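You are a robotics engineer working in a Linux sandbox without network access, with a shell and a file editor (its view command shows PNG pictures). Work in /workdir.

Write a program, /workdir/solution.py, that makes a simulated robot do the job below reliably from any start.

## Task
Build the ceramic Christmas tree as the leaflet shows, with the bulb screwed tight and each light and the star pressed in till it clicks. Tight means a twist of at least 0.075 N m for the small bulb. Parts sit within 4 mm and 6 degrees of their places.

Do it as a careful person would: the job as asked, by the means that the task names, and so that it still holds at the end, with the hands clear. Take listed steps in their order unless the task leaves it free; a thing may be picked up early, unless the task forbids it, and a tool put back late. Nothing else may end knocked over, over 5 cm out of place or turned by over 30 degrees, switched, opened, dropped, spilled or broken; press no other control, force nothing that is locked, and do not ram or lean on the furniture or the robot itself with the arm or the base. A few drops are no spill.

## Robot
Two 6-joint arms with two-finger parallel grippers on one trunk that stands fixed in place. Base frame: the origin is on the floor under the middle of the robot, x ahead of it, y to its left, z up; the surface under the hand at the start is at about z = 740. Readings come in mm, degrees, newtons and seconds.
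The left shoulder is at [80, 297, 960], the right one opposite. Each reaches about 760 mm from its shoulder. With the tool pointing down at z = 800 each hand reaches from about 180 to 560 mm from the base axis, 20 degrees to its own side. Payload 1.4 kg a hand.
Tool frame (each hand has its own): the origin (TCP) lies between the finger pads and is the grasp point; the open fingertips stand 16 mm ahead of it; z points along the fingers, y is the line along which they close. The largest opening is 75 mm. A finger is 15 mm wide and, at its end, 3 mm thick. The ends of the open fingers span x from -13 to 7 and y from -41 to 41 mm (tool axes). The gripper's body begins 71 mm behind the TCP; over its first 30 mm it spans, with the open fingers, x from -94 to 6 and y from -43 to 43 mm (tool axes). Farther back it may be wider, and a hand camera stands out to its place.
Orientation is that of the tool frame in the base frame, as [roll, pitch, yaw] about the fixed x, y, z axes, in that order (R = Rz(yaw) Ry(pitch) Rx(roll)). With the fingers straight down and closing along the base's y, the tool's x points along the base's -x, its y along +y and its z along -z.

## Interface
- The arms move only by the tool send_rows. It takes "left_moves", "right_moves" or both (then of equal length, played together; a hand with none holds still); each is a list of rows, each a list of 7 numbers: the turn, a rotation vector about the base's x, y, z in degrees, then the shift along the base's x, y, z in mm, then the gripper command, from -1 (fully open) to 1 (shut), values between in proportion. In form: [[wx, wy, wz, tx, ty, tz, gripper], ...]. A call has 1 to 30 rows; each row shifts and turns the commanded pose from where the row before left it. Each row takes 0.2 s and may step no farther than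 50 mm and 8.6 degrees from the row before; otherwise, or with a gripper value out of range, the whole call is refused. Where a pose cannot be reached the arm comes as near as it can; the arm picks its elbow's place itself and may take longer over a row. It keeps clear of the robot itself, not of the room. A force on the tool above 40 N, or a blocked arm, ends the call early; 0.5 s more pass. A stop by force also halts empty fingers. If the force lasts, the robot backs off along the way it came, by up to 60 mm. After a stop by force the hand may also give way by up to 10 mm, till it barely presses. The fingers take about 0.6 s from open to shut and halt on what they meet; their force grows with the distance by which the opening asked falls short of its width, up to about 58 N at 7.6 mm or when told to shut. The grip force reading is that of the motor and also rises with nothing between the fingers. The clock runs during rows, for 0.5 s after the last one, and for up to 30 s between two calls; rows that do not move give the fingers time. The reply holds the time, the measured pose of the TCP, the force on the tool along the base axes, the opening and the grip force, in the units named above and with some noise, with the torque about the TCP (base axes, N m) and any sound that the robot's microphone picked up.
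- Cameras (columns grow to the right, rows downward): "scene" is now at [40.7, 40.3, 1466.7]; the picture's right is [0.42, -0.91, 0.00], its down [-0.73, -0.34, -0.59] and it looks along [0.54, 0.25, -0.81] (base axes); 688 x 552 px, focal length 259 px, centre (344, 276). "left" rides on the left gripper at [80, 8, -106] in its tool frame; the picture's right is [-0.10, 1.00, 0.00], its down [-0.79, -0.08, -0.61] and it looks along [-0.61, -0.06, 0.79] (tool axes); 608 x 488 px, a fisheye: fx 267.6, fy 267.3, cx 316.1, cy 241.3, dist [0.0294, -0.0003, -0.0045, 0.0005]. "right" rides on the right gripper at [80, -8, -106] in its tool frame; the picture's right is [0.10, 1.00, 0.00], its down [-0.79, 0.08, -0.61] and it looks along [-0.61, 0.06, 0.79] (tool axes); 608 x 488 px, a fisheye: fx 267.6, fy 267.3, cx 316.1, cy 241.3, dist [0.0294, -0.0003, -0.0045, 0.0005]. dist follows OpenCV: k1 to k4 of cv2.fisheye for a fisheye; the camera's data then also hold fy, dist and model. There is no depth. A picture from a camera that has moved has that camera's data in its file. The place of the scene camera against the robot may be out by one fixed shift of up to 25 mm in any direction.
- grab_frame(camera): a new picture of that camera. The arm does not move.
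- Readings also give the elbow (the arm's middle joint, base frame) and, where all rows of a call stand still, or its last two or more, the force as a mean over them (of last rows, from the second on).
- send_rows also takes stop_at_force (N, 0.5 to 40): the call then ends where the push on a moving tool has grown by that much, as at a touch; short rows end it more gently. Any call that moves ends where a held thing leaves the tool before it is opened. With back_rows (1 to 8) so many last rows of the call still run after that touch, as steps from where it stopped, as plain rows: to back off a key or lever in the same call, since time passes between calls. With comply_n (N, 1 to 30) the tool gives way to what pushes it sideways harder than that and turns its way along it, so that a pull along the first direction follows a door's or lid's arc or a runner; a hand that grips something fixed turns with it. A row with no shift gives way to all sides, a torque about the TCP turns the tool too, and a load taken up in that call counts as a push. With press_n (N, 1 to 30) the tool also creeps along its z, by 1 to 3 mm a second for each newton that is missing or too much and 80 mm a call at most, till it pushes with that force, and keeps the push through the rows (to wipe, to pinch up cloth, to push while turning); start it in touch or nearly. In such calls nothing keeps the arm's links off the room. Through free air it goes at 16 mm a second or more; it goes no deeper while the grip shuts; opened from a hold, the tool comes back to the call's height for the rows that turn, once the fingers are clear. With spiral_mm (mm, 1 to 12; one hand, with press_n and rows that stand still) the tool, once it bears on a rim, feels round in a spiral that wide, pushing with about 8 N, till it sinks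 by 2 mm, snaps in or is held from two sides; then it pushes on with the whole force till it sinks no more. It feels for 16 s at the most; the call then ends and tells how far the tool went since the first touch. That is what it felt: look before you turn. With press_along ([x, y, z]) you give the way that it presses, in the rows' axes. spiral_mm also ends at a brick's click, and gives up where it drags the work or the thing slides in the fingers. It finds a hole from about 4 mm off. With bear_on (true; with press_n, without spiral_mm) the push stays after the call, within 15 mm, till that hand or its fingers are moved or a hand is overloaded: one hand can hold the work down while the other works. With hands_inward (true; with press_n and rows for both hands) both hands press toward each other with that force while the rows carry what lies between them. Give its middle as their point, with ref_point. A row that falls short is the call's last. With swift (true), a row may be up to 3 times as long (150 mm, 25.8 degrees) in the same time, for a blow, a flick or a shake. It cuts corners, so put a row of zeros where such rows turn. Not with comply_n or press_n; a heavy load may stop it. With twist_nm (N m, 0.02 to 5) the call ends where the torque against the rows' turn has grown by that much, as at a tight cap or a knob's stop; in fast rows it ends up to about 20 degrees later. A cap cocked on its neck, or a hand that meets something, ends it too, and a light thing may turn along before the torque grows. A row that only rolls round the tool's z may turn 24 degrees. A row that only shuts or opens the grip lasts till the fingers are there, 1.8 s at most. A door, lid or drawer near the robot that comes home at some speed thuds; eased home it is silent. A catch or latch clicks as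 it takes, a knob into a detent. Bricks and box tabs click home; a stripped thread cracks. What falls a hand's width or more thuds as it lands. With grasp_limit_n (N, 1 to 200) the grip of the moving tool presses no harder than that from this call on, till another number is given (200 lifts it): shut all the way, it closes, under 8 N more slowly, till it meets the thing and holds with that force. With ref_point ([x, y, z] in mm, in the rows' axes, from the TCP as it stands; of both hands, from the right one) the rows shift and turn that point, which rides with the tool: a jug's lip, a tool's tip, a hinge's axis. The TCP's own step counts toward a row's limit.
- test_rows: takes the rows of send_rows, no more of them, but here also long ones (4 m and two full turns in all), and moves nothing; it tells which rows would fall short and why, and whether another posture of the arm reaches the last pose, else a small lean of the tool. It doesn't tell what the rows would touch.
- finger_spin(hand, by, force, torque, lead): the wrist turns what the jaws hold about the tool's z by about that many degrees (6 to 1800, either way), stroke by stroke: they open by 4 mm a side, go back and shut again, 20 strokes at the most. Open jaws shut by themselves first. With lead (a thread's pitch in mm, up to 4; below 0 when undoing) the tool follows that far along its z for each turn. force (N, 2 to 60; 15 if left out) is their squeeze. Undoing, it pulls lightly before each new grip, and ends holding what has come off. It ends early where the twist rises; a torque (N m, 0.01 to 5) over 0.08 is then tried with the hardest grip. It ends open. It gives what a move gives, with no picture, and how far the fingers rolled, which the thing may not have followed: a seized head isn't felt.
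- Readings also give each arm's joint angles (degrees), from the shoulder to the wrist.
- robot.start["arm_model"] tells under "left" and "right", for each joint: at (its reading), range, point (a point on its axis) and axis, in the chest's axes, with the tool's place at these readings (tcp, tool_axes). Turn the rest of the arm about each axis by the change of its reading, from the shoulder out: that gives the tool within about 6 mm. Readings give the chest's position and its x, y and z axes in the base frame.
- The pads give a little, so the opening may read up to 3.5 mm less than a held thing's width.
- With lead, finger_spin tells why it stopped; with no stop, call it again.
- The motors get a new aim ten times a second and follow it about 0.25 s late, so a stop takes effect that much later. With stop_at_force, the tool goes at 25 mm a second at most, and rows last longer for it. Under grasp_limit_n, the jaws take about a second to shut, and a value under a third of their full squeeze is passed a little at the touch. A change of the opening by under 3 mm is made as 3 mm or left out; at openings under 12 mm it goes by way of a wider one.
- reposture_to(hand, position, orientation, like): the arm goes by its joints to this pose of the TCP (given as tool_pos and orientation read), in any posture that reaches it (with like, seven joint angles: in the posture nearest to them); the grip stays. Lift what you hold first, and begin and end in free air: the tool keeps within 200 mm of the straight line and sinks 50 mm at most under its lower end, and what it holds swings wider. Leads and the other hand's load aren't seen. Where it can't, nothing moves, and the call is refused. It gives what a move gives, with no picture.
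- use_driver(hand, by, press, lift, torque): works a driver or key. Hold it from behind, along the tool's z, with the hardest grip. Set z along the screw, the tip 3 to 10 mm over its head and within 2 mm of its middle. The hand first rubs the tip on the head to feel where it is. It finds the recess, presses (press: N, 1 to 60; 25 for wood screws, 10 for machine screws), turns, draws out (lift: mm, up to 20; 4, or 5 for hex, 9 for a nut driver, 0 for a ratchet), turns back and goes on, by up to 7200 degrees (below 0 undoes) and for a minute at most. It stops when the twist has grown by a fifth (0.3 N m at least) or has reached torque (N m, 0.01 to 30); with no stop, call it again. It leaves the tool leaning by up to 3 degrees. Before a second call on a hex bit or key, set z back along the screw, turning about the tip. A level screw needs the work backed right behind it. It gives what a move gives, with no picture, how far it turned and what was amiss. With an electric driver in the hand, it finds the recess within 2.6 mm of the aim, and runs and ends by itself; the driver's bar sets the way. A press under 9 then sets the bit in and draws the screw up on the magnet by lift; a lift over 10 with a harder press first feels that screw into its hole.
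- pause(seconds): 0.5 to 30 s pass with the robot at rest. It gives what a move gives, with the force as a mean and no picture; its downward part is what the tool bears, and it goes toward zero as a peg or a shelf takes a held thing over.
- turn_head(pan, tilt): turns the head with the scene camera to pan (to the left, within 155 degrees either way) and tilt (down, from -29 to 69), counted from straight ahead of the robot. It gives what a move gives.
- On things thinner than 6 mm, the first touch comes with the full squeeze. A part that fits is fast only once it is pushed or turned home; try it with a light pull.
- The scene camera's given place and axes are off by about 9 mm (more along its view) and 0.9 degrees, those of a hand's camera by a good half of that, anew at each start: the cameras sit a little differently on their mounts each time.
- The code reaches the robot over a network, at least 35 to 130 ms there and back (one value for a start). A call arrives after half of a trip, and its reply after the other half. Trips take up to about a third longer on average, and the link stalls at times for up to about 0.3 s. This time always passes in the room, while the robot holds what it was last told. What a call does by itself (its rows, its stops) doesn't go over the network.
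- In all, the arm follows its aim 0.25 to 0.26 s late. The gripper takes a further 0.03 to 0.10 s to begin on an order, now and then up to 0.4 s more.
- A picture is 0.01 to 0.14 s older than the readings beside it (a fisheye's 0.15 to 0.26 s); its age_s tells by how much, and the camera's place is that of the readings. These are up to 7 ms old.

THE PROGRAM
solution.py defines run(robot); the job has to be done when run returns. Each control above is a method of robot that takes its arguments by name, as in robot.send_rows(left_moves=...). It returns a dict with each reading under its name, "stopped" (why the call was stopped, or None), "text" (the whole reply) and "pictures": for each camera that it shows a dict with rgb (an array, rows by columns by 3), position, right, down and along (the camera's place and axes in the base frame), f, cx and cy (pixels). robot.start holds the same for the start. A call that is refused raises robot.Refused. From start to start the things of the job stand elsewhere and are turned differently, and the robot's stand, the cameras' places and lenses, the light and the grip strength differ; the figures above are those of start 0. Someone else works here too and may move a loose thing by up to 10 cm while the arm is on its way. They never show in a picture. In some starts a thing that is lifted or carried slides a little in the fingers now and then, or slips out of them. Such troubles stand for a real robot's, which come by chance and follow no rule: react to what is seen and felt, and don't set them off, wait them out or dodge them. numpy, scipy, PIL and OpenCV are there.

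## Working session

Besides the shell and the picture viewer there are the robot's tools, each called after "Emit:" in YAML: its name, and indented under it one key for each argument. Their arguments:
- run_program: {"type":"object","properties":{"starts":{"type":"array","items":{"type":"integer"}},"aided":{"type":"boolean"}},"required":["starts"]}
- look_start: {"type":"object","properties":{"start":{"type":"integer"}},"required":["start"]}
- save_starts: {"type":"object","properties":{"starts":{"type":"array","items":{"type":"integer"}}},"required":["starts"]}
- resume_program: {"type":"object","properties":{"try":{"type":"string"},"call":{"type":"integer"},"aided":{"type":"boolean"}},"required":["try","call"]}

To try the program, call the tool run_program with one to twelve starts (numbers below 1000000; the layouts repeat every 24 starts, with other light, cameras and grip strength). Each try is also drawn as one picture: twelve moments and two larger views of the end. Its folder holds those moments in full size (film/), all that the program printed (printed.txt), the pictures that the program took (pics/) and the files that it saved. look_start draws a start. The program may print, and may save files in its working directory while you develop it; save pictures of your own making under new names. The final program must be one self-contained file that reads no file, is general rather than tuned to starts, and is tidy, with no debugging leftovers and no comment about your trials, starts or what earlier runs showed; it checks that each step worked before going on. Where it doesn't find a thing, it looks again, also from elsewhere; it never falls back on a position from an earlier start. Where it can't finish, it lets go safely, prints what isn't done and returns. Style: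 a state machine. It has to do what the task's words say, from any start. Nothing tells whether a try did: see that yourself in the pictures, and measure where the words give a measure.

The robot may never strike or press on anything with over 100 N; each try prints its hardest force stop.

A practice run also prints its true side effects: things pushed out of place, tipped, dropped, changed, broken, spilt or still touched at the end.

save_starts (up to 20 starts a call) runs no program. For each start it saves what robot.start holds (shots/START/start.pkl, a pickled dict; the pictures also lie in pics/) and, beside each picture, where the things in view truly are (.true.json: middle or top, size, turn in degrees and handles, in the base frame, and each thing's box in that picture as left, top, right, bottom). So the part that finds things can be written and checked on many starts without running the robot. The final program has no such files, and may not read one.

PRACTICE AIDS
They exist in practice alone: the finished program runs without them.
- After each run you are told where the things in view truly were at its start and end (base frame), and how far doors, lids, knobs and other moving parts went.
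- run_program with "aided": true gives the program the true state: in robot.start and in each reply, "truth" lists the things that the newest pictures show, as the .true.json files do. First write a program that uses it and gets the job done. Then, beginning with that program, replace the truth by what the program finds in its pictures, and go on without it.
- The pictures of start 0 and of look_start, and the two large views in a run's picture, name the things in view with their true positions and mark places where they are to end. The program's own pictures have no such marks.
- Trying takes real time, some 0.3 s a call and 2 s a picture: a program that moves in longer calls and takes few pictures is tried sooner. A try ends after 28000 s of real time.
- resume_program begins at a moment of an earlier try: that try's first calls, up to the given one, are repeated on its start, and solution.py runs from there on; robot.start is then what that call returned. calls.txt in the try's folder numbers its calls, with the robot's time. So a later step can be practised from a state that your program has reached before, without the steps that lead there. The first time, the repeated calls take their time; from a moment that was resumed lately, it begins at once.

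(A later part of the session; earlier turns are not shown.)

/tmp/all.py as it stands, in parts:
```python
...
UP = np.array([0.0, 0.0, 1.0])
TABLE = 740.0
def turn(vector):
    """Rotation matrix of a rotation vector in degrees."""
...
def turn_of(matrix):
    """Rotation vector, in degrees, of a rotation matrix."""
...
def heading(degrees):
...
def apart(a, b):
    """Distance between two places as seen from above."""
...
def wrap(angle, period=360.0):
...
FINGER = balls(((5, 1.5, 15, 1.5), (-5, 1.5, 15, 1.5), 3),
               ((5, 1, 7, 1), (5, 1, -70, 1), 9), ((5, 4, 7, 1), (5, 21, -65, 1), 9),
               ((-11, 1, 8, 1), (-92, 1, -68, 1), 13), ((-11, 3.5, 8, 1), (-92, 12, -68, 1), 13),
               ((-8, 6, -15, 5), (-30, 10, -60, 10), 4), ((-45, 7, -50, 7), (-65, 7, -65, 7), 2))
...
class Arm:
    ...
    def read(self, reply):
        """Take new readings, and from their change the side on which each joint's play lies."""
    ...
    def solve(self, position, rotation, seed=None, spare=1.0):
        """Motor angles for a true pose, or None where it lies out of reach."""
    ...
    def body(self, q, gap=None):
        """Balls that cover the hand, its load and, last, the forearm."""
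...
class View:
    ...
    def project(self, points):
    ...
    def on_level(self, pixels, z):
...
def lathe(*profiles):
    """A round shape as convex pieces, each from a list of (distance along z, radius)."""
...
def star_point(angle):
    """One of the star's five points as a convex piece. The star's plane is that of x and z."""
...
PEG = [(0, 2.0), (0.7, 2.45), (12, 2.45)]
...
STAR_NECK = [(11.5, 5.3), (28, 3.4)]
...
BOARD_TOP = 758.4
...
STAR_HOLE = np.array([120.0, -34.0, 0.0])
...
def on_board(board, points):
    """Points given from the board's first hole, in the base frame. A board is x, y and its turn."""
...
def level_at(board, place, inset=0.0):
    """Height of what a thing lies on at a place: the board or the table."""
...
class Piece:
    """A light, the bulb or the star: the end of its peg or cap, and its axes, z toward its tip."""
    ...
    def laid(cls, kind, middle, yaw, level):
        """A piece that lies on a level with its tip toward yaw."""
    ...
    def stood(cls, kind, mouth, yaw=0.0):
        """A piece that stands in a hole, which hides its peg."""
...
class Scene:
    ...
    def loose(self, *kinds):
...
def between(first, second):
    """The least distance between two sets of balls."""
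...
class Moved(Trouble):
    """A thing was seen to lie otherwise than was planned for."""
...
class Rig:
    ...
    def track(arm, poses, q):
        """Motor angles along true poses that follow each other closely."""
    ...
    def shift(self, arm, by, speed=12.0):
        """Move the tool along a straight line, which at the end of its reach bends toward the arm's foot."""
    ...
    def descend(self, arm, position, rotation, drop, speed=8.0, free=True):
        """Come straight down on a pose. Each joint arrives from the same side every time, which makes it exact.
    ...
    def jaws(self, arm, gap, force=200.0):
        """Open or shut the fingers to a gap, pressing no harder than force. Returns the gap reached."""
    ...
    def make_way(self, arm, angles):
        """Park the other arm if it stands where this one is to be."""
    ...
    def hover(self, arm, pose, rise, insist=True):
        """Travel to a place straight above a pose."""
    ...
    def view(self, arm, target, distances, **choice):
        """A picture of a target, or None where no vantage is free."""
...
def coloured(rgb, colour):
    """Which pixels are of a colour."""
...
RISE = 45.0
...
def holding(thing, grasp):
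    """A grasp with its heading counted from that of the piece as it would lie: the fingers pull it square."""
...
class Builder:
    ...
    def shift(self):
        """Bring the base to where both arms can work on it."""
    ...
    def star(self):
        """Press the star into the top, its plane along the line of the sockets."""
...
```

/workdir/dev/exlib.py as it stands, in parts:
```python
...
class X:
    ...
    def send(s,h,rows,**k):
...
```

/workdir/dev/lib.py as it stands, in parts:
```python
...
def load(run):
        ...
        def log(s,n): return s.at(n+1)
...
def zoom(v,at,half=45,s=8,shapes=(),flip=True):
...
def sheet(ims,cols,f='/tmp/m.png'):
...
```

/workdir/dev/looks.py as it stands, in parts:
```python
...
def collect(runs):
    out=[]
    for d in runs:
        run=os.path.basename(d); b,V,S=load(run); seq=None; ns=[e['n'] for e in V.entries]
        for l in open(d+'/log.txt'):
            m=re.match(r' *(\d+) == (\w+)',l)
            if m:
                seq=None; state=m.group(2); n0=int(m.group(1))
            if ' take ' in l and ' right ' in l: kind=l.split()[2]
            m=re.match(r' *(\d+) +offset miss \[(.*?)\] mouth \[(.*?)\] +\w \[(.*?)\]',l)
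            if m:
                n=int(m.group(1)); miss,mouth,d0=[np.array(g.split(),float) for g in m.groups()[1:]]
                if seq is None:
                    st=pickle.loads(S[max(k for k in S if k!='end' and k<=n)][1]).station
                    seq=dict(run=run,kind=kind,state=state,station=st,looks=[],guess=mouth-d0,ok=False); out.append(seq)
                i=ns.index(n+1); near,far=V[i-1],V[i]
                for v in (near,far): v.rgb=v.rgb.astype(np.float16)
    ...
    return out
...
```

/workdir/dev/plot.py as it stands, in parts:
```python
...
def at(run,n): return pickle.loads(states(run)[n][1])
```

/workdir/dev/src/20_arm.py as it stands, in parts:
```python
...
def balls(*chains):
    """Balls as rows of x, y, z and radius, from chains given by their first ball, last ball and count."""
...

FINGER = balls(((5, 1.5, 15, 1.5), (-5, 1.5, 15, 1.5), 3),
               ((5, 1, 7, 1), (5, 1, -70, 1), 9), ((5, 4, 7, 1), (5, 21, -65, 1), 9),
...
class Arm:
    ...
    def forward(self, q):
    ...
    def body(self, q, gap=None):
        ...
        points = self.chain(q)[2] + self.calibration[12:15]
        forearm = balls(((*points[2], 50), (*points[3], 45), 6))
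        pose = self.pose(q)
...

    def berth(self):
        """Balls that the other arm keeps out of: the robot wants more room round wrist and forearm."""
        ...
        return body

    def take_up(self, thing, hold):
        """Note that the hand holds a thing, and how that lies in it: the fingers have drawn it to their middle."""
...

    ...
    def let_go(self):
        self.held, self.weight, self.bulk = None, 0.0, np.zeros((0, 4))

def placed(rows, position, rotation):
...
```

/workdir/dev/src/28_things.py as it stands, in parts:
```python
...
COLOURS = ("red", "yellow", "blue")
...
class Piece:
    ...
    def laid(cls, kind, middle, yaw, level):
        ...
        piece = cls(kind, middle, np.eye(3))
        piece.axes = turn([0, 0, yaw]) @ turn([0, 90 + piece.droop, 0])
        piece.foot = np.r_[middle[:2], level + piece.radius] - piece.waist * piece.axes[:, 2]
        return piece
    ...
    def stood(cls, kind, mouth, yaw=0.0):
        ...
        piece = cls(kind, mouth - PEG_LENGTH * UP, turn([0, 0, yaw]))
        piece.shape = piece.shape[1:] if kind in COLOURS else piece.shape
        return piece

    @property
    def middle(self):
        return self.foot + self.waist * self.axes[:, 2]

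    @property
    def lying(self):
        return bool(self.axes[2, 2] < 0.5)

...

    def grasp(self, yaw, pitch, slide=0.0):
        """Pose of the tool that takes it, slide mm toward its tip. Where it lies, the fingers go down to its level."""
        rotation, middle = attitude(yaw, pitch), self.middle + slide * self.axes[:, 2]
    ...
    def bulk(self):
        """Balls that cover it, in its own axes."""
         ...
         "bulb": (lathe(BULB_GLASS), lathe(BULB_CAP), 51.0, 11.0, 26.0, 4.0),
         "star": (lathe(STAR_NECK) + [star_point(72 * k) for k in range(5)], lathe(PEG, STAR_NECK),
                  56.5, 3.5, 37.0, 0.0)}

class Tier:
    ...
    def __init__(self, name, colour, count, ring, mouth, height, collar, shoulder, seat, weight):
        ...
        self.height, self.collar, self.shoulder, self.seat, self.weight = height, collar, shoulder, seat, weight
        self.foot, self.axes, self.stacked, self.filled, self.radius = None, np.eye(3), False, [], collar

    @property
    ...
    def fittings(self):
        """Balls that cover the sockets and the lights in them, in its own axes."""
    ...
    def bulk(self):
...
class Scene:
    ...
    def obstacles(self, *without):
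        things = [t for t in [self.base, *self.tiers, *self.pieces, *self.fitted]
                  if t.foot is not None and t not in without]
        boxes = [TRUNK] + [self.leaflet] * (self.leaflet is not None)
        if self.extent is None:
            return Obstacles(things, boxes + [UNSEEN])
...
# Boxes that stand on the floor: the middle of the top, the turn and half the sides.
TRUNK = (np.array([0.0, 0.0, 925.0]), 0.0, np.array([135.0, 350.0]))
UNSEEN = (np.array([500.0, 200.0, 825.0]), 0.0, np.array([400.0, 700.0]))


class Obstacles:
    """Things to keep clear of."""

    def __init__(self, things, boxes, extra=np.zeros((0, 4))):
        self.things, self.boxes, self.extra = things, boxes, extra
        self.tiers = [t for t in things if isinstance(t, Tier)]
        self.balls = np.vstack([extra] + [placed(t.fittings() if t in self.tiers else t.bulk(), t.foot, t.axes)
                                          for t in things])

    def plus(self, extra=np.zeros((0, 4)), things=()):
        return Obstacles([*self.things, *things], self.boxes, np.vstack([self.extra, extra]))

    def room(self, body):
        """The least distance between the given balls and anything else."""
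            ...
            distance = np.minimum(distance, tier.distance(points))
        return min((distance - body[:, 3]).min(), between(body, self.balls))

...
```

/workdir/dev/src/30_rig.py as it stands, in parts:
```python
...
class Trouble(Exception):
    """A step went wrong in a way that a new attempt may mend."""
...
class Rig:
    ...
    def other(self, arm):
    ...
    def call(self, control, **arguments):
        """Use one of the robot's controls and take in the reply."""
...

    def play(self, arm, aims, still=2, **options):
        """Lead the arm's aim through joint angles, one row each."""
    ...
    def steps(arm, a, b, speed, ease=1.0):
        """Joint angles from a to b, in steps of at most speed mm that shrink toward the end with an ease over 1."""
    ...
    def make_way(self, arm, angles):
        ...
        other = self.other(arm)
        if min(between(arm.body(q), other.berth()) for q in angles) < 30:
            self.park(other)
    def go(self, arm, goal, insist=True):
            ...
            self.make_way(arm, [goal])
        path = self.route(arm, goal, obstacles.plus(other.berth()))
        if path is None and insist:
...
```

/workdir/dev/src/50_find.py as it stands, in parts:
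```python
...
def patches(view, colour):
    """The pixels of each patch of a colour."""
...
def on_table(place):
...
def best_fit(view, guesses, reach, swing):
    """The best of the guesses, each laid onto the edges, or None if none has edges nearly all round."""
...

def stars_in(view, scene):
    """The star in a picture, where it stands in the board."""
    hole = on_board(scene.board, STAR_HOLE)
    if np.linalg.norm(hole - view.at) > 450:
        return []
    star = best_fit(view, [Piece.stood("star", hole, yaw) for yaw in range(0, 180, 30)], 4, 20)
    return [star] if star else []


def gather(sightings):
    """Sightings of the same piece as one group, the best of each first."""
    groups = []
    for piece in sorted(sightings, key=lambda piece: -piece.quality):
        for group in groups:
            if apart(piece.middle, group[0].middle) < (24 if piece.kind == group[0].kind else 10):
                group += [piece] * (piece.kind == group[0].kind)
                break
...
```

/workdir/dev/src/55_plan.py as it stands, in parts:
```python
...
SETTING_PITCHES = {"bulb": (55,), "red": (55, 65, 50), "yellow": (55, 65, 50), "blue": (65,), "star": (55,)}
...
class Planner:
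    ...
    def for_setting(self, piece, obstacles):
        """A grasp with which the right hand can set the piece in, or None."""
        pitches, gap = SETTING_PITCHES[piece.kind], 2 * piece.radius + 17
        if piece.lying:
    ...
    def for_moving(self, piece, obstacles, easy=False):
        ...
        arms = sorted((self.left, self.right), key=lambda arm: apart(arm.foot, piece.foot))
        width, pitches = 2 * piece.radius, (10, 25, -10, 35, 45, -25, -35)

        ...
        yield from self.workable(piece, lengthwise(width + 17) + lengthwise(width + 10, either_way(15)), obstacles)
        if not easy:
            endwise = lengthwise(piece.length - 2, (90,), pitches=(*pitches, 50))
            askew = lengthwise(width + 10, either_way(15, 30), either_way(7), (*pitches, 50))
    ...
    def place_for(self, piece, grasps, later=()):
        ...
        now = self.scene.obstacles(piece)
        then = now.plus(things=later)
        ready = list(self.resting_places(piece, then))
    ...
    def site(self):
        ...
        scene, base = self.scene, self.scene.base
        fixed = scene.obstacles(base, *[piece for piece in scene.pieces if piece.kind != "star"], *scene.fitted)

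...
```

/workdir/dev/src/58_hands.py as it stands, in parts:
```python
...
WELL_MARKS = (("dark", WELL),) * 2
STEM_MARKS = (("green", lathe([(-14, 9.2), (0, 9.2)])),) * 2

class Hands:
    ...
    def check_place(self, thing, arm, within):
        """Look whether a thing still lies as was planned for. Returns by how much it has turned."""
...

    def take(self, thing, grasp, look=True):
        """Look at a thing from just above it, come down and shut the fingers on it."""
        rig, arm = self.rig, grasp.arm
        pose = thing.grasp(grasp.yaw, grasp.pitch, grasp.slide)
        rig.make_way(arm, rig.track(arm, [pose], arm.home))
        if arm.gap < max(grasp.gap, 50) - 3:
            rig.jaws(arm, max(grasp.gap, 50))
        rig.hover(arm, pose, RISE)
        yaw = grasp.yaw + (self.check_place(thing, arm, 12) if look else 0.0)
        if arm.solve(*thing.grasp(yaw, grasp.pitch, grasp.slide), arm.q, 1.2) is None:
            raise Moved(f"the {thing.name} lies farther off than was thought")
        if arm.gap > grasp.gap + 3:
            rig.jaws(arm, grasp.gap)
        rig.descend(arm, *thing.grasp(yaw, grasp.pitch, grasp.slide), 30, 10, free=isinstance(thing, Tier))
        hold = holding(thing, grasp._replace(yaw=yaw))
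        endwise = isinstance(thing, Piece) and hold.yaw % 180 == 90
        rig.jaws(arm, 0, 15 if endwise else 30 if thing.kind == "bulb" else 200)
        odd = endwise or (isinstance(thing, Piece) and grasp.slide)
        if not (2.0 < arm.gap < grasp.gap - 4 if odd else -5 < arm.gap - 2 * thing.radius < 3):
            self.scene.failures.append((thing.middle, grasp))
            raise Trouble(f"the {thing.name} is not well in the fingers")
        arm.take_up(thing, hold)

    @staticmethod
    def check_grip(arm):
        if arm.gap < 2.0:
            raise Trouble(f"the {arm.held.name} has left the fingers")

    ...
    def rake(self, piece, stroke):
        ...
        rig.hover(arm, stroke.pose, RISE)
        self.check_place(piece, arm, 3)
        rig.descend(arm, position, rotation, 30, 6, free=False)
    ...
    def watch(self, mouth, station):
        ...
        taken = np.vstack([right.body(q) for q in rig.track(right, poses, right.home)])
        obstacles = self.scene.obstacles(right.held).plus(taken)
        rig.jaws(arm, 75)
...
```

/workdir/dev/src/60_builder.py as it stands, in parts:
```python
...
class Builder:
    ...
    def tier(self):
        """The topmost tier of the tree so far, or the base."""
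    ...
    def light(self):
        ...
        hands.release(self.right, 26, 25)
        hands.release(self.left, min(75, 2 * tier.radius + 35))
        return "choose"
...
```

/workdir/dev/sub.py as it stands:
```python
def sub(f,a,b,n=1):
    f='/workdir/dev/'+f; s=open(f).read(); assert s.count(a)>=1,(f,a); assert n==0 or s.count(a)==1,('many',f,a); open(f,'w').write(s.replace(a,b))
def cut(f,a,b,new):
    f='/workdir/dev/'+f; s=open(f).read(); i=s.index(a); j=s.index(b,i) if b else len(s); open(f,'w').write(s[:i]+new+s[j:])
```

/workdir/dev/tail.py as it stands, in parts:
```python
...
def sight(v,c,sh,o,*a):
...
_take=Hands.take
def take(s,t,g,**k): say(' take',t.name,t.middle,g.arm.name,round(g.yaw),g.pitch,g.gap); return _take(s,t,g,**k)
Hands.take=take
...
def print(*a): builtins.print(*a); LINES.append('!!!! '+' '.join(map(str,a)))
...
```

View /tmp/m.png

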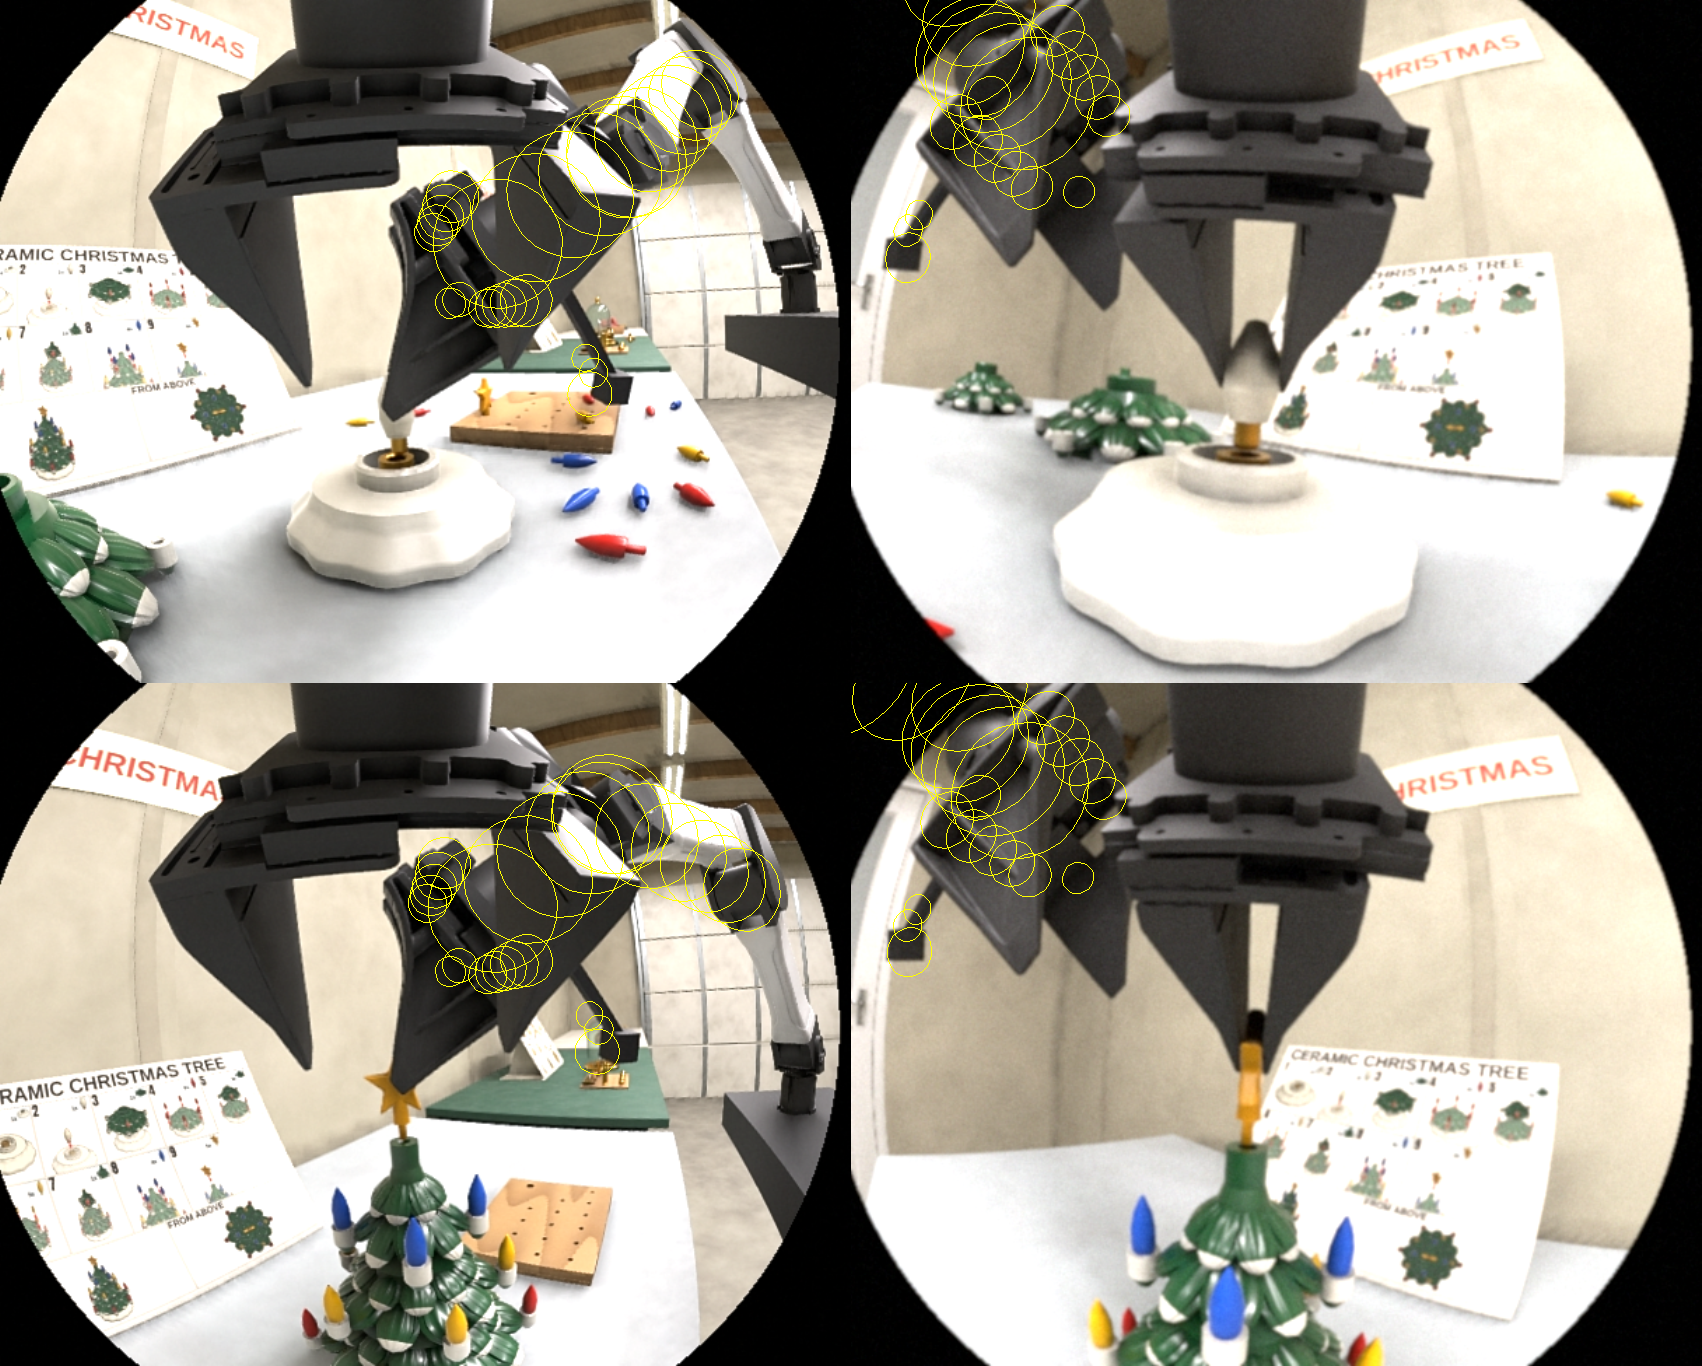

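```bash
cd /workdir/dev; cat > t.py <<'E'
from plot import *
import re
for run in ('145','146','147','150','152','158','161','164'):
    run='045_start'+run; b,V,S=load(run); ns=[e['n'] for e in V.entries]; E=V.entries
    out=collections.defaultdict(list)
    for l in open(f'/workdir/runs/{run}/log.txt'):
        if 'offset miss' in l:
            n=int(l.split()[0]); i=ns.index(n+1); kind=re.findall(r'\| (\w) \[',l)[-1]+E[i]['state'][:2]
            br=b.right.body(E[i-1]['bent'],10); bl=b.left.body(E[i]['bent'],40)
            big=min(between(bl[bl[:,3]>44],br),between(bl,br[br[:,3]>44]))
            out[kind].append((round(big),round(between(bl,br))))
    print(run,{k:tuple(np.min(v,0)) for k,v in out.items()})
print(b.left.limits)
E
python3 t.py | sed 's/np.int64//g'
```

```text
045_start145 {'gse': ((70), (22)), 'rli': ((80), (46)), 'yli': ((58), (15)), 'bli': ((69), (19)), 'yst': ((66), (22))}
045_start146 {'gse': ((88), (45)), 'rli': ((77), (46)), 'yli': ((58), (26)), 'bli': ((72), (19)), 'yst': ((86), (45))}
045_start147 {'gse': ((80), (31)), 'rli': ((76), (45)), 'yli': ((56), (26)), 'bli': ((65), (14)), 'yst': ((72), (31))}
045_start150 {'gse': ((87), (44)), 'rli': ((78), (45)), 'yli': ((60), (25)), 'bli': ((72), (20))}
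045_start152 {'gse': ((80), (35)), 'rli': ((76), (46)), 'yli': ((59), (25)), 'bli': ((69), (19))}
045_start158 {'gse': ((81), (34)), 'rli': ((77), (45)), 'yli': ((55), (24))}
045_start161 {'gse': ((86), (42)), 'rli': ((80), (49))}
045_start164 {'gse': ((91), (43)), 'rli': ((79), (47))}
[[-148.  173.]
 [ -88.  118.]
 [   2.  175.]
 [ -88.   88.]
 [   2.  178.]
 [-118.  118.]]
```

```bash
cd /workdir/dev; cat > t.py <<'E'
from plot import *
import re
def groups(L,ql,R,qr,gl,gr):
    out=[]
    bl,br=L.body(ql,gl),R.body(qr,gr); n=2*len(FINGER)
    for x,y in ((bl,br),(br,bl)):
        out.append([between(x[n+k:n+k+1],y) for k in (10,11,12,13,14)]+[between(x[-6:],y)])
    return np.min(out,0).round()
for run in ('145','146','147','150','152','158'):
    run='045_start'+run; b,V,S=load(run); ns=[e['n'] for e in V.entries]; E=V.entries
    out=collections.defaultdict(list)
    for l in open(f'/workdir/runs/{run}/log.txt'):
        if 'offset miss' in l:
            n=int(l.split()[0]); i=ns.index(n+1); kind=re.findall(r'\| (\w) \[',l)[-1]+E[i]['state'][:2]
            out[kind].append(groups(b.left,E[i]['bent'],b.right,E[i-1]['bent'],40,10))
    print(run,{k:np.min(v,0).astype(int).tolist() for k,v in out.items()})
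for run,ns in (('045_start146',(655,933)),('045_start158',(689,))):
    for n in ns:
        b=at(run,n); print(run,n,groups(b.left,b.left.q,b.right,b.right.q,b.left.gap,b.right.gap))
E
python3 t.py
```

```text
045_start145 {'gse': [40, 53, 70, 88, 110, 112], 'rli': [58, 66, 80, 101, 122, 119], 'yli': [30, 42, 58, 79, 101, 101], 'bli': [39, 50, 69, 93, 119, 119], 'yst': [38, 50, 66, 84, 106, 111]}
045_start146 {'gse': [61, 73, 88, 105, 126, 125], 'rli': [57, 63, 77, 98, 119, 118], 'yli': [36, 42, 58, 80, 103, 102], 'bli': [39, 51, 72, 97, 122, 121], 'yst': [60, 71, 86, 104, 126, 126]}
045_start147 {'gse': [49, 63, 80, 98, 119, 122], 'rli': [57, 63, 76, 97, 119, 115], 'yli': [36, 41, 56, 77, 99, 96], 'bli': [33, 45, 65, 90, 115, 107], 'yst': [46, 57, 72, 89, 110, 114]}
045_start150 {'gse': [59, 71, 87, 103, 122, 130], 'rli': [59, 64, 78, 98, 120, 117], 'yli': [37, 43, 60, 82, 105, 102], 'bli': [38, 53, 72, 96, 122, 120]}
045_start152 {'gse': [51, 64, 80, 97, 118, 128], 'rli': [57, 63, 76, 97, 118, 110], 'yli': [35, 43, 59, 82, 104, 97], 'bli': [38, 50, 69, 94, 120, 106]}
045_start158 {'gse': [51, 64, 81, 99, 121, 119], 'rli': [56, 62, 77, 97, 119, 117], 'yli': [34, 40, 55, 78, 100, 99]}
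045_start146 655 [73. 74. 65. 57. 57. 63.]
045_start146 933 [66. 55. 46. 47. 58. 70.]
045_start158 689 [ 60.  83. 106. 129. 155.  37.]
```

```bash
cd /workdir/dev; cat > t.py <<'E'
from plot import *
import re
for run in ('145','146','147','150','152'):
    run='045_start'+run; b,V,S=load(run); E=V.entries; last={}
    for e in E:
        for t in e['truth']:
            if 'tier' in t['name'] or 'base' in t['name'] or 'star' in t['name']: last[t['name']]=(t['yaw'],t['centre'],e['n'],t['tilt'])
    print(run,'station',round(b.station,1))
    for k,v in last.items():
        p=60 if 'large' in k else 72 if 'middle' in k else 90 if 'small' in k else 30
        print('   ',k,v,round(wrap(v[0]-b.station,p),1))
E
python3 t.py; grep -h -E 'again (small|middle|large) tier' /workdir/runs/045_start{145,146,147,150,152}/log.txt | awk '{print}' | python3 -c "
import sys,re,numpy as np,collections
out=collections.defaultdict(list)
for l in sys.stdin:
    m=re.search(r'again (\w+) tier True \[(.*?)\] d .* yaw (\S+) \S+ \[\(\[(.*?)\], (\S+),',l)
    if m:
        p=dict(large=60,middle=72,small=90)[m.group(1)]; out[m.group(1)].append(round((float(m.group(3))-float(m.group(5))+p/2)%p-p/2))
for k,v in out.items(): print(k,v)
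"
```

```text
045_start145 station -127.6
    tree base (-109.0, [455.0, 201.0, 763.0], 1406, 0) -11.4
    large tree tier (-8.0, [455.0, 201.0, 811.0], 1406, 0) -0.4
    middle tree tier (-56.0, [457.0, 196.0, 866.0], 1406, 0) -0.4
    small tree tier (51.0, [453.0, 202.0, 926.0], 1406, 0) -1.4
045_start146 station -129.7
    tree base (174.0, [465.0, 192.0, 763.0], 1311, 0) 3.7
    large tree tier (-9.0, [465.0, 192.0, 811.0], 1311, 0) 0.7
    middle tree tier (-57.0, [468.0, 188.0, 866.0], 1311, 0) 0.7
    small tree tier (141.0, [464.0, 194.0, 926.0], 1311, 0) 0.7
045_start147 station -143.7
    tree base (-91.0, [482.0, 147.0, 763.0], 1192, 0) -7.3
    large tree tier (-23.0, [483.0, 147.0, 811.0], 1192, 0) 0.7
    middle tree tier (72.0, [484.0, 153.0, 866.0], 1192, 0) -0.3
    small tree tier (37.0, [481.0, 148.0, 926.0], 1192, 0) 0.7
045_start150 station -130.4
    tree base (-176.0, [495.0, 192.0, 763.0], 1246, 0) 14.4
    large tree tier (-11.0, [496.0, 193.0, 811.0], 1246, 0) -0.6
    middle tree tier (-129.0, [491.0, 187.0, 866.0], 1246, 0) 1.4
    small tree tier (-130.0, [494.0, 193.0, 926.0], 1246, 0) 0.4
045_start152 station -142.7
    tree base (88.0, [486.0, 175.0, 763.0], 1126, 0) -9.3
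    large tree tier (-22.0, [485.0, 175.0, 811.0], 1126, 0) 0.7
    middle tree tier (-71.0, [486.0, 169.0, 866.0], 1126, 0) -0.3
    small tree tier (128.0, [483.0, 176.0, 926.0], 1126, 0) 0.7
large [0, 0, 0, 0, 0, 0, 0, -1, 0, 0, 0, 0, 0, -1, -1, -1, 0, -1, 0, 0, 0, -1, -1, -1, -1, -2, -1, -2, -2, -1, -2, -1, -1, -1, 0, 0, 0, 0, 0, 0, 0, 0, 0, 0, 0, 0, -1, -1, -1, -1, -1, -1]
middle [0, 0, 1, 0, 1, 1, 1, 0, 0, 0, 0, 0, 0, -1, -1, 0, 0, 0, -1, -1, -1, 0, 0, 0, -1, -1, -1, -1, -1, -1, -1, -2, 0, 0, 0, 0, 0, 0, 0, -1, 0, 0, 0, 0, 0, 0, 0, -1, 0, 0]
small [0, 0, 0, 0, 0, 0, 12, 0, 0, 0, -1, 0, -1, -1, -1, 0, -1, -2, -2, -2, -2, -1, -2, -2, -24, -2, -2, 4, 0, 0, 0, 0, 0, 2, 1, 44, 0, 0, -1, 0, 0, -1, -1, -42, 24, 42]
```

```bash
cd /workdir/dev; cat > t.py <<'E'
from sub import *
# arms
cut('src/20_arm.py','    def berth(self):','    def take_up(','')
sub('src/20_arm.py','forearm = balls(((*points[2], 50), (*points[3], 45), 6))','forearm = balls(((*points[2], 50), (*points[3], 48), 6))')
# things
sub('src/28_things.py','''TRUNK = (np.array([0.0, 0.0, 925.0]), 0.0, np.array([135.0, 350.0]))
''','''STAND = [(np.array([0.0, 0.0, 925.0]), 0.0, np.array([135.0, 350.0])),
         (np.array([0.0, 0.0, 885.0]), 0.0, np.array([178.0, 450.0]))]
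''')
sub('src/28_things.py','''        things = [t for t in [self.base, *self.tiers, *self.pieces, *self.fitted]
                  if t.foot is not None and t not in without]
        boxes = [TRUNK] + [self.leaflet] * (self.leaflet is not None)
''','''        things = [t for t in [self.base, *self.tiers, *self.pieces, *self.fitted * (self.base not in without)]
                  if t.foot is not None and t not in without]
        boxes = STAND + [self.leaflet] * (self.leaflet is not None)
''')
cut('src/28_things.py','class Obstacles:','    def room(','''class Obstacles:
    """Things to keep clear of, and the balls of the other arm."""

    def __init__(self, things, boxes, arm=NO_BALLS):
        self.things, self.boxes, self.arm = things, boxes, arm
        self.tiers = [t for t in things if isinstance(t, Tier)]
        self.balls = np.vstack([NO_BALLS] + [placed(t.fittings() if t in self.tiers else t.bulk(), t.foot, t.axes)
                                             for t in things])

    def plus(self, things=(), arm=NO_BALLS):
        return Obstacles([*self.things, *things], self.boxes, arm)

''')
sub('src/28_things.py','between(body, self.balls))','between(body, self.balls), between_arms(body, self.arm))')
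open('src/28_things.py','a').write('''

def between_arms(first, second):
    """The same for two arms, less the wide berth that wrists and forearms are given."""
    berth = np.maximum.outer(*[np.interp(body[:, 3], (43, 48), (0, 65)) for body in (first, second)])
    return (cdist(first[:, :3], second[:, :3]) - first[:, 3:] - second[:, 3] - berth).min(initial=1000.0)
''')
sub('src/20_arm.py','FINGER = balls(','NO_BALLS = np.zeros((0, 4))\nFINGER = balls(')
sub('src/20_arm.py','None, 0.0, np.zeros((0, 4))','None, 0.0, NO_BALLS')
sub('src/28_things.py','''    @property
    def level(self):
        return self.seat if self.stacked else TABLE

''','')
sub('src/28_things.py','''        self.foot, self.axes, self.stacked, self.filled, self.radius = None, np.eye(3), False, [], collar
''','''        self.foot, self.axes, self.level, self.stacked, self.filled = None, np.eye(3), TABLE, False, []
        self.width = 2 * collar
''')
# pieces
sub('src/28_things.py','''        piece.axes = turn([0, 0, yaw]) @ turn([0, 90 + piece.droop, 0])
''','''        piece.axes = turn([0, 0, yaw]) @ turn([0, 90 + piece.droop, 0]) @ turn([0, 0, 90])
''')
sub('src/28_things.py','''        piece.shape = piece.shape[1:] if kind in COLOURS else piece.shape
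''','''        piece.shape = piece.shape[1:]
''')
sub('src/28_things.py','''"star": (lathe(STAR_NECK) + [star_point(72 * k) for k in range(5)], lathe(PEG, STAR_NECK),
                  56.5, 3.5, 37.0, 0.0)}''','''"star": (lathe(PEG, STAR_NECK) + [star_point(72 * k) for k in range(5)], lathe(PEG, STAR_NECK),
                  56.5, 3.5, 37.0, 2.0)}''')
sub('src/28_things.py','''    def grasp(self, yaw, pitch, slide=0.0):
        """Pose of the tool that takes it, slide mm toward''','''    @property
    def width(self):
        """Its size between the fingers: a star that lies is taken by two of its points."""
        return 39.0 if self.kind == "star" and self.lying else 2 * self.radius

    def grasp(self, yaw, pitch, slide=0.0):
        """Pose of the tool that takes it, slide mm toward''')
# rig
cut('src/30_rig.py','    def play(','    @staticmethod\n    def steps','''    def send(self, arm, aims, still, **options):
        """Lead the arm's aim through joint angles, one row each. Returns why it was stopped, or None."""
        poses = [arm.forward(q) for q in [arm.aim, *aims]]
        rows = [[*map(float, turn_of(b[1] @ a[1].T)), *map(float, b[0] - a[0]), arm.grip]
                for a, b in zip(poses, poses[1:] + poses[-1:] * still)]
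        for first in range(0, len(rows), 30):
            reply = self.call("send_rows", **{arm.name + "_moves": rows[first:first + 30]}, **options)
            if reply["stopped"] or "out of reach" in reply["text"]:
                arm.aim, arm.push = arm.q.copy(), None
                return reply["stopped"] or "out of reach"
        arm.aim = np.array([arm.aim, *aims][-1])
        return None

    def play(self, arm, aims, still=2, **options):
        """The same, but an arm that has met something goes back the way it came, and any stop is trouble."""
        way = [arm.aim, *aims]
        fault = self.send(arm, aims, still, **options)
        if fault:
            passed = way[:np.argmin([np.linalg.norm(q - arm.q) for q in way])][::-1]
            if passed and "left the tool" not in fault:
                self.send(arm, self.steps(arm, arm.q, passed[0], 15.0) + passed[1:], 2)
            raise Trouble(f"the {arm.name} arm was stopped: {fault}")

''')
sub('src/30_rig.py','if min(between(arm.body(q), other.berth()) for q in angles) < 30:','if min(between_arms(arm.body(q), other.body(other.q)) for q in angles) < 25:')
sub('src/30_rig.py','obstacles.plus(other.berth())','obstacles.plus(arm=other.body(other.q))',0)
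sub('src/58_hands.py','.plus(taken)','.plus(arm=taken)')
sub('src/55_plan.py','now.plus(things=later)','now.plus(later)',0)
sub('src/55_plan.py','''        pitches, gap = SETTING_PITCHES[piece.kind], 2 * piece.radius + 17''','''        pitches, gap = SETTING_PITCHES[piece.kind], piece.width + 17''')
sub('src/55_plan.py','width, pitches = 2 * piece.radius, (10','width, pitches = piece.width, (10')
sub('src/55_plan.py','        if not easy:\n','        if not easy and piece.kind != "star":\n')
sub('src/55_plan.py',''' if piece.kind != "star"], *scene.fitted)''',''' if piece.kind != "star"])''')
sub('src/58_hands.py','2 * tier.radius + 35','tier.width + 35')
sub('src/60_builder.py','2 * tier.radius + 35','tier.width + 35')
sub('src/58_hands.py','arm.gap - 2 * thing.radius','arm.gap - thing.width')
E
python3 t.py; grep -n 'radius' src/5[58]*.py src/60*.py; cat scenes.py
```

```text
from plot import *
out={}
for st in range(121,145):
    run=('040' if st<133 else '043')+f'_start{st}'
    b,V,S=load(run); b=pickle.loads(S[min(k for k in S if k!='end' and k>0)][1])
    e=[i for i,x in enumerate(V.entries) if x['state']=='calibrate']; vs=[v for v in V[e[-10]:e[-1]+1] if v.bent[2]>38 or st>=133]
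    sc=Scene(); sc.board=b.scene.board; take_stock(sc,vs); b.scene=sc
    for p in b.scene.pieces: p.view=None
    sc=b.scene; out[st%24]=(sc,b.left,b.right)
    print(st%24,dict(collections.Counter(p.kind for p in sc.pieces)),len(sc.pieces),[None if t.foot is None else t.foot[:2].round() for t in [sc.base,*sc.tiers]],sc.leaflet is not None,flush=True)
pickle.dump(out,open('/workdir/dev/scenes.pkl','wb'))
```

```bash
cd /workdir/dev; cat > t.py <<'E'
from sub import *
mig="Tier.__setstate__=lambda s,d: s.__dict__.update({'level': d['seat'] if d['stacked'] else TABLE, 'width': 2*d['collar'], **d})\n"
open('lib.py','a').write(mig); open('tail.py','a').write(mig)
sub('src/58_hands.py','STEM_MARKS = (("green",','STEM_MARKS = (("dark",')
cut('src/58_hands.py','    def take(','    @staticmethod\n    def check_grip','''    def take(self, thing, grasp, look=True):
        """Look at a thing from just above it, come down and shut the fingers on it."""
        rig, arm = self.rig, grasp.arm
        self.scene.failures.append((thing.middle, grasp))
        pose = thing.grasp(grasp.yaw, grasp.pitch, grasp.slide)
        rig.make_way(arm, rig.track(arm, [pose], arm.home))
        if arm.gap < max(grasp.gap, 50) - 3:
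            rig.jaws(arm, max(grasp.gap, 50))
        rig.hover(arm, pose, RISE)
        yaw = grasp.yaw + (self.check_place(thing, arm, 12) if look else 0.0)
        if arm.solve(*thing.grasp(yaw, grasp.pitch, grasp.slide), arm.q, 1.2) is None:
            raise Moved(f"the {thing.name} lies farther off than was thought")
        if arm.gap > grasp.gap + 3:
            rig.jaws(arm, grasp.gap)
        rig.descend(arm, *thing.grasp(yaw, grasp.pitch, grasp.slide), 30, 10, free=isinstance(thing, Tier))
        if arm.force[2] > 7:
            rig.shift(arm, (arm.force[2] - 4) / 5 * UP)
        hold = holding(thing, grasp._replace(yaw=yaw))
        endwise = isinstance(thing, Piece) and hold.yaw % 180 == 90
        rig.jaws(arm, 0, 15 if endwise else 30 if thing.kind == "bulb" else 200)
        odd = endwise or (isinstance(thing, Piece) and grasp.slide)
        if not (2.0 < arm.gap < grasp.gap - 4 if odd else -5 < arm.gap - thing.width < 3):
            raise Trouble(f"the {thing.name} is not well in the fingers")
        self.scene.failures.pop()
        arm.take_up(thing, hold)

''')
sub('src/58_hands.py','self.check_place(piece, arm, 3)','self.check_place(piece, arm, 10)')
E
python3 t.py
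cat > t.py <<'E'
from plot import *
import re
# star at hover: sight vs. survey
for run in ('145','146','147','150','152'):
    run='045_start'+run; b,V,S=load(run); L=open(f'/workdir/runs/{run}/log.txt').read().split('\n')
    for l in L:
        if 'again star' in l:
            n=int(l.split()[0]); bb=pickle.loads(S[max(k for k in S if k!='end' and k<=n)][1]); star=bb.scene.loose('star')[0]; v=V.log(n)
            f,part=sight(v,'yellow',star.shape,star.foot,10,star.axes)
            print(run,n,star.foot,on_board(bb.scene.board,STAR_HOLE),round(star.yaw),'sight',f-star.foot,round(part,2),l[5:90])
E
python3 t.py
```

```text
045_start145 1270 [526.07  40.65 746.9 ] [527.09  41.53 758.4 ] 86 sight [4.24 2.58 4.44] 0.78   again star True [530.8  48.6 783.9] d [4.7 7.9 0. ] yaw 86.7 0.9 []
045_start146 1209 [521.79  27.02 746.9 ] [521.63  28.5  758.4 ] 88 sight [4.02 2.57 4.16] 0.86   again star True [526.2  36.6 783.9] d [4.4 9.6 0. ] yaw 88.8 0.7 []
045_start147 1053 [512.5  -80.92 746.9 ] [512.23 -79.59 758.4 ] 88 sight [ 3.67  0.02 -0.17] 0.97   again star True [516.1 -81.2 783.9] d [ 3.6 -0.3  0. ] yaw 88.9 0.9 []
045_start150 1148 [510.66  27.75 746.9 ] [503.77  16.1  758.4 ] 95 sight [ 0.   -0.23 -0.47] 0.94   again star True [510.7  27.8 783.9] d [ 5.  11.8  0. ] yaw 95.1 2.5 []
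045_start150 1150 [510.66  27.75 746.9 ] [503.77  16.1  758.4 ] 95 sight [ 0.08 -0.16 -0.33] 0.99   again star True [510.8  26.5 783.9] d [ 0.2 -1.3  0. ] yaw 96.8 1.7 []
045_start152 996 [522.67 -18.92 746.9 ] [522.09 -19.02 758.4 ] 91 sight [11.01  2.43  2.43] 0.25   again star False [522.7 -18.9 783.9] d [0. 0. 0.] yaw 91.2 0.0 []
045_start152 1028 [535.34 -15.1  746.9 ] [534.68 -14.09 758.4 ] 91 sight [-1.03 -0.02  0.16] 0.96   again star True [534.1 -14.2 783.9] d [-1.2  0.9  0. ] yaw 94.1 3.4 []
```

```bash
cd /workdir/dev; cat > t.py <<'E'
from sub import *
cut('src/50_find.py','def stars_in(','def gather(','''def stars_in(view, scene):
    """What may be the star in a picture: standing in its hole in the board, or lying flat."""
    hole, found = on_board(scene.board, STAR_HOLE), []
    if np.linalg.norm(hole - view.at) < 450:
        found.append(best_fit(view, [Piece.stood("star", hole, yaw) for yaw in range(0, 180, 30)], 4, 20))
    for pixels in patches(view, "yellow"):
        level = level_at(scene.board, view.on_level(pixels.mean(0), BOARD_TOP + 5))
        points = view.on_level(pixels, level + 5)
        middle, breadth = points.mean(0), np.linalg.eigvalsh(np.cov(points[:, :2].T))[0] ** 0.5
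        if on_table(middle) and np.linalg.norm(middle - view.at) < 450 and 6.5 < breadth < 11:
            guesses = [Piece.laid("star", middle + 5 * heading(yaw), yaw, level) for yaw in range(0, 360, 24)]
            found += [star for star in [best_fit(view, guesses, 4, 15)] if star and star.part > 0.75]
    return [star for star in found if star is not None]


''')
E
python3 t.py
cat > t.py <<'E'
from plot import *
import re,time
ims=[]
for run in ('145','146','150','152'):
    run='045_start'+run; b,V,S=load(run)
    vs=V[-10:]; t0=time.time()
    for v in vs:
        for s in stars_in(v,b.scene):
            print(run,v.n,s.lying,s.middle,round(s.yaw),round(s.part,2),round(s.score,2),round(np.linalg.norm(v.at-s.middle)))
            ims.append(zoom(v,s.middle,35,4,[(s.shape,s.foot,s.axes)]))
    print(time.time()-t0)
sheet(ims,6)
E
python3 t.py
```

```text
0.3477811813354492
045_start146 1294 True [466.23 -39.38 761.9 ] 66 0.99 2.66 363
045_start146 1298 True [466.9  -36.53 761.9 ] 67 0.98 2.92 316
0.7329866886138916
045_start150 1229 True [413.13 -91.96 761.9 ] -37 0.95 2.34 435
0.3802504539489746
0.3039844036102295
```

View /tmp/m.png

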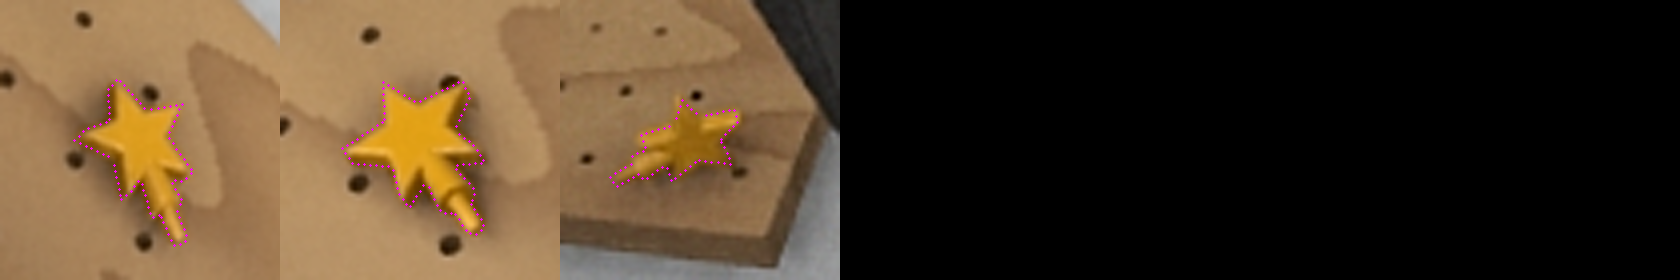

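```bash
cd /workdir/dev; cat > t.py <<'E'
from plot import *
import re,time
ims=[]
for run in ('145','146','150','152'):
    run='045_start'+run; b,V,S=load(run)
    for k,v in enumerate(V[-10:]):
        if k not in (0,1,2,3,4): continue
        p=on_board(b.scene.board,[20,-100,0]); px=v.project(p)
        if not(30<px[0]<580 and 30<px[1]<460): continue
        im=zoom(v,p,70,2,flip=False); 
        m=copy.copy(v); m.rgb=coloured(cv2.GaussianBlur(v.rgb,(0,0),.8),'yellow')[...,None]*np.ones(3)*255
        ims.append(np.vstack([im,zoom(m,p,70,2,flip=False)]))
        for pixels in patches(v,'yellow'):
            pts=v.on_level(pixels,BOARD_TOP+5); mid=pts.mean(0)
            if apart(mid,p)<150: print(run,v.n,mid,len(pixels),np.linalg.eigvalsh(np.cov(pts[:,:2].T))**.5,round(np.linalg.norm(mid-v.at)))
sheet(ims,7)
E
python3 t.py
```

```text
045_start145 1389 [419.54 -49.94 763.4 ] 112 [6.08 6.94] 456
045_start145 1391 [420.31 -58.23 763.4 ] 243 [5.33 8.88] 363
045_start145 1393 [411.25 -56.05 763.4 ] 570 [ 2.99 12.95] 251
045_start145 1395 [412.26 -44.44 763.4 ] 356 [ 5.47 10.97] 350
045_start146 1292 [463.83 -43.84 763.4 ] 169 [6.17 9.36] 432
045_start146 1294 [463.41 -43.12 763.4 ] 343 [6.53 9.01] 360
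045_start146 1298 [464.38 -42.62 763.4 ] 523 [ 6.7  10.94] 310
045_start146 1301 [464.15 -42.51 763.4 ] 92 [6.81 7.05] 524
045_start150 1218 [388.62 -62.06 763.4 ] 830 [ 9.57 78.57] 519
045_start150 1229 [410.14 -90.85 763.4 ] 200 [7.39 8.7 ] 432
045_start150 1231 [405.78 -98.81 763.4 ] 308 [ 5.   10.59] 349
045_start150 1235 [400.52 -87.08 763.4 ] 473 [ 5.17 11.99] 320
045_start152 1098 [387.62 -47.92 763.4 ] 276 [ 5.87 36.57] 532
045_start152 1098 [544.01  -7.26 763.4 ] 487 [ 7.78 41.62] 489
045_start152 1098 [ 387.79 -215.84  763.4 ] 141 [ 5.1  46.63] 688
045_start152 1109 [ 431.9  -117.75  763.4 ] 226 [5.87 9.22] 382
045_start152 1111 [ 431.8  -127.16  763.4 ] 250 [ 3.51 11.32] 351
045_start152 1115 [ 423.86 -114.86  763.4 ] 494 [ 3.16 13.3 ] 264
```

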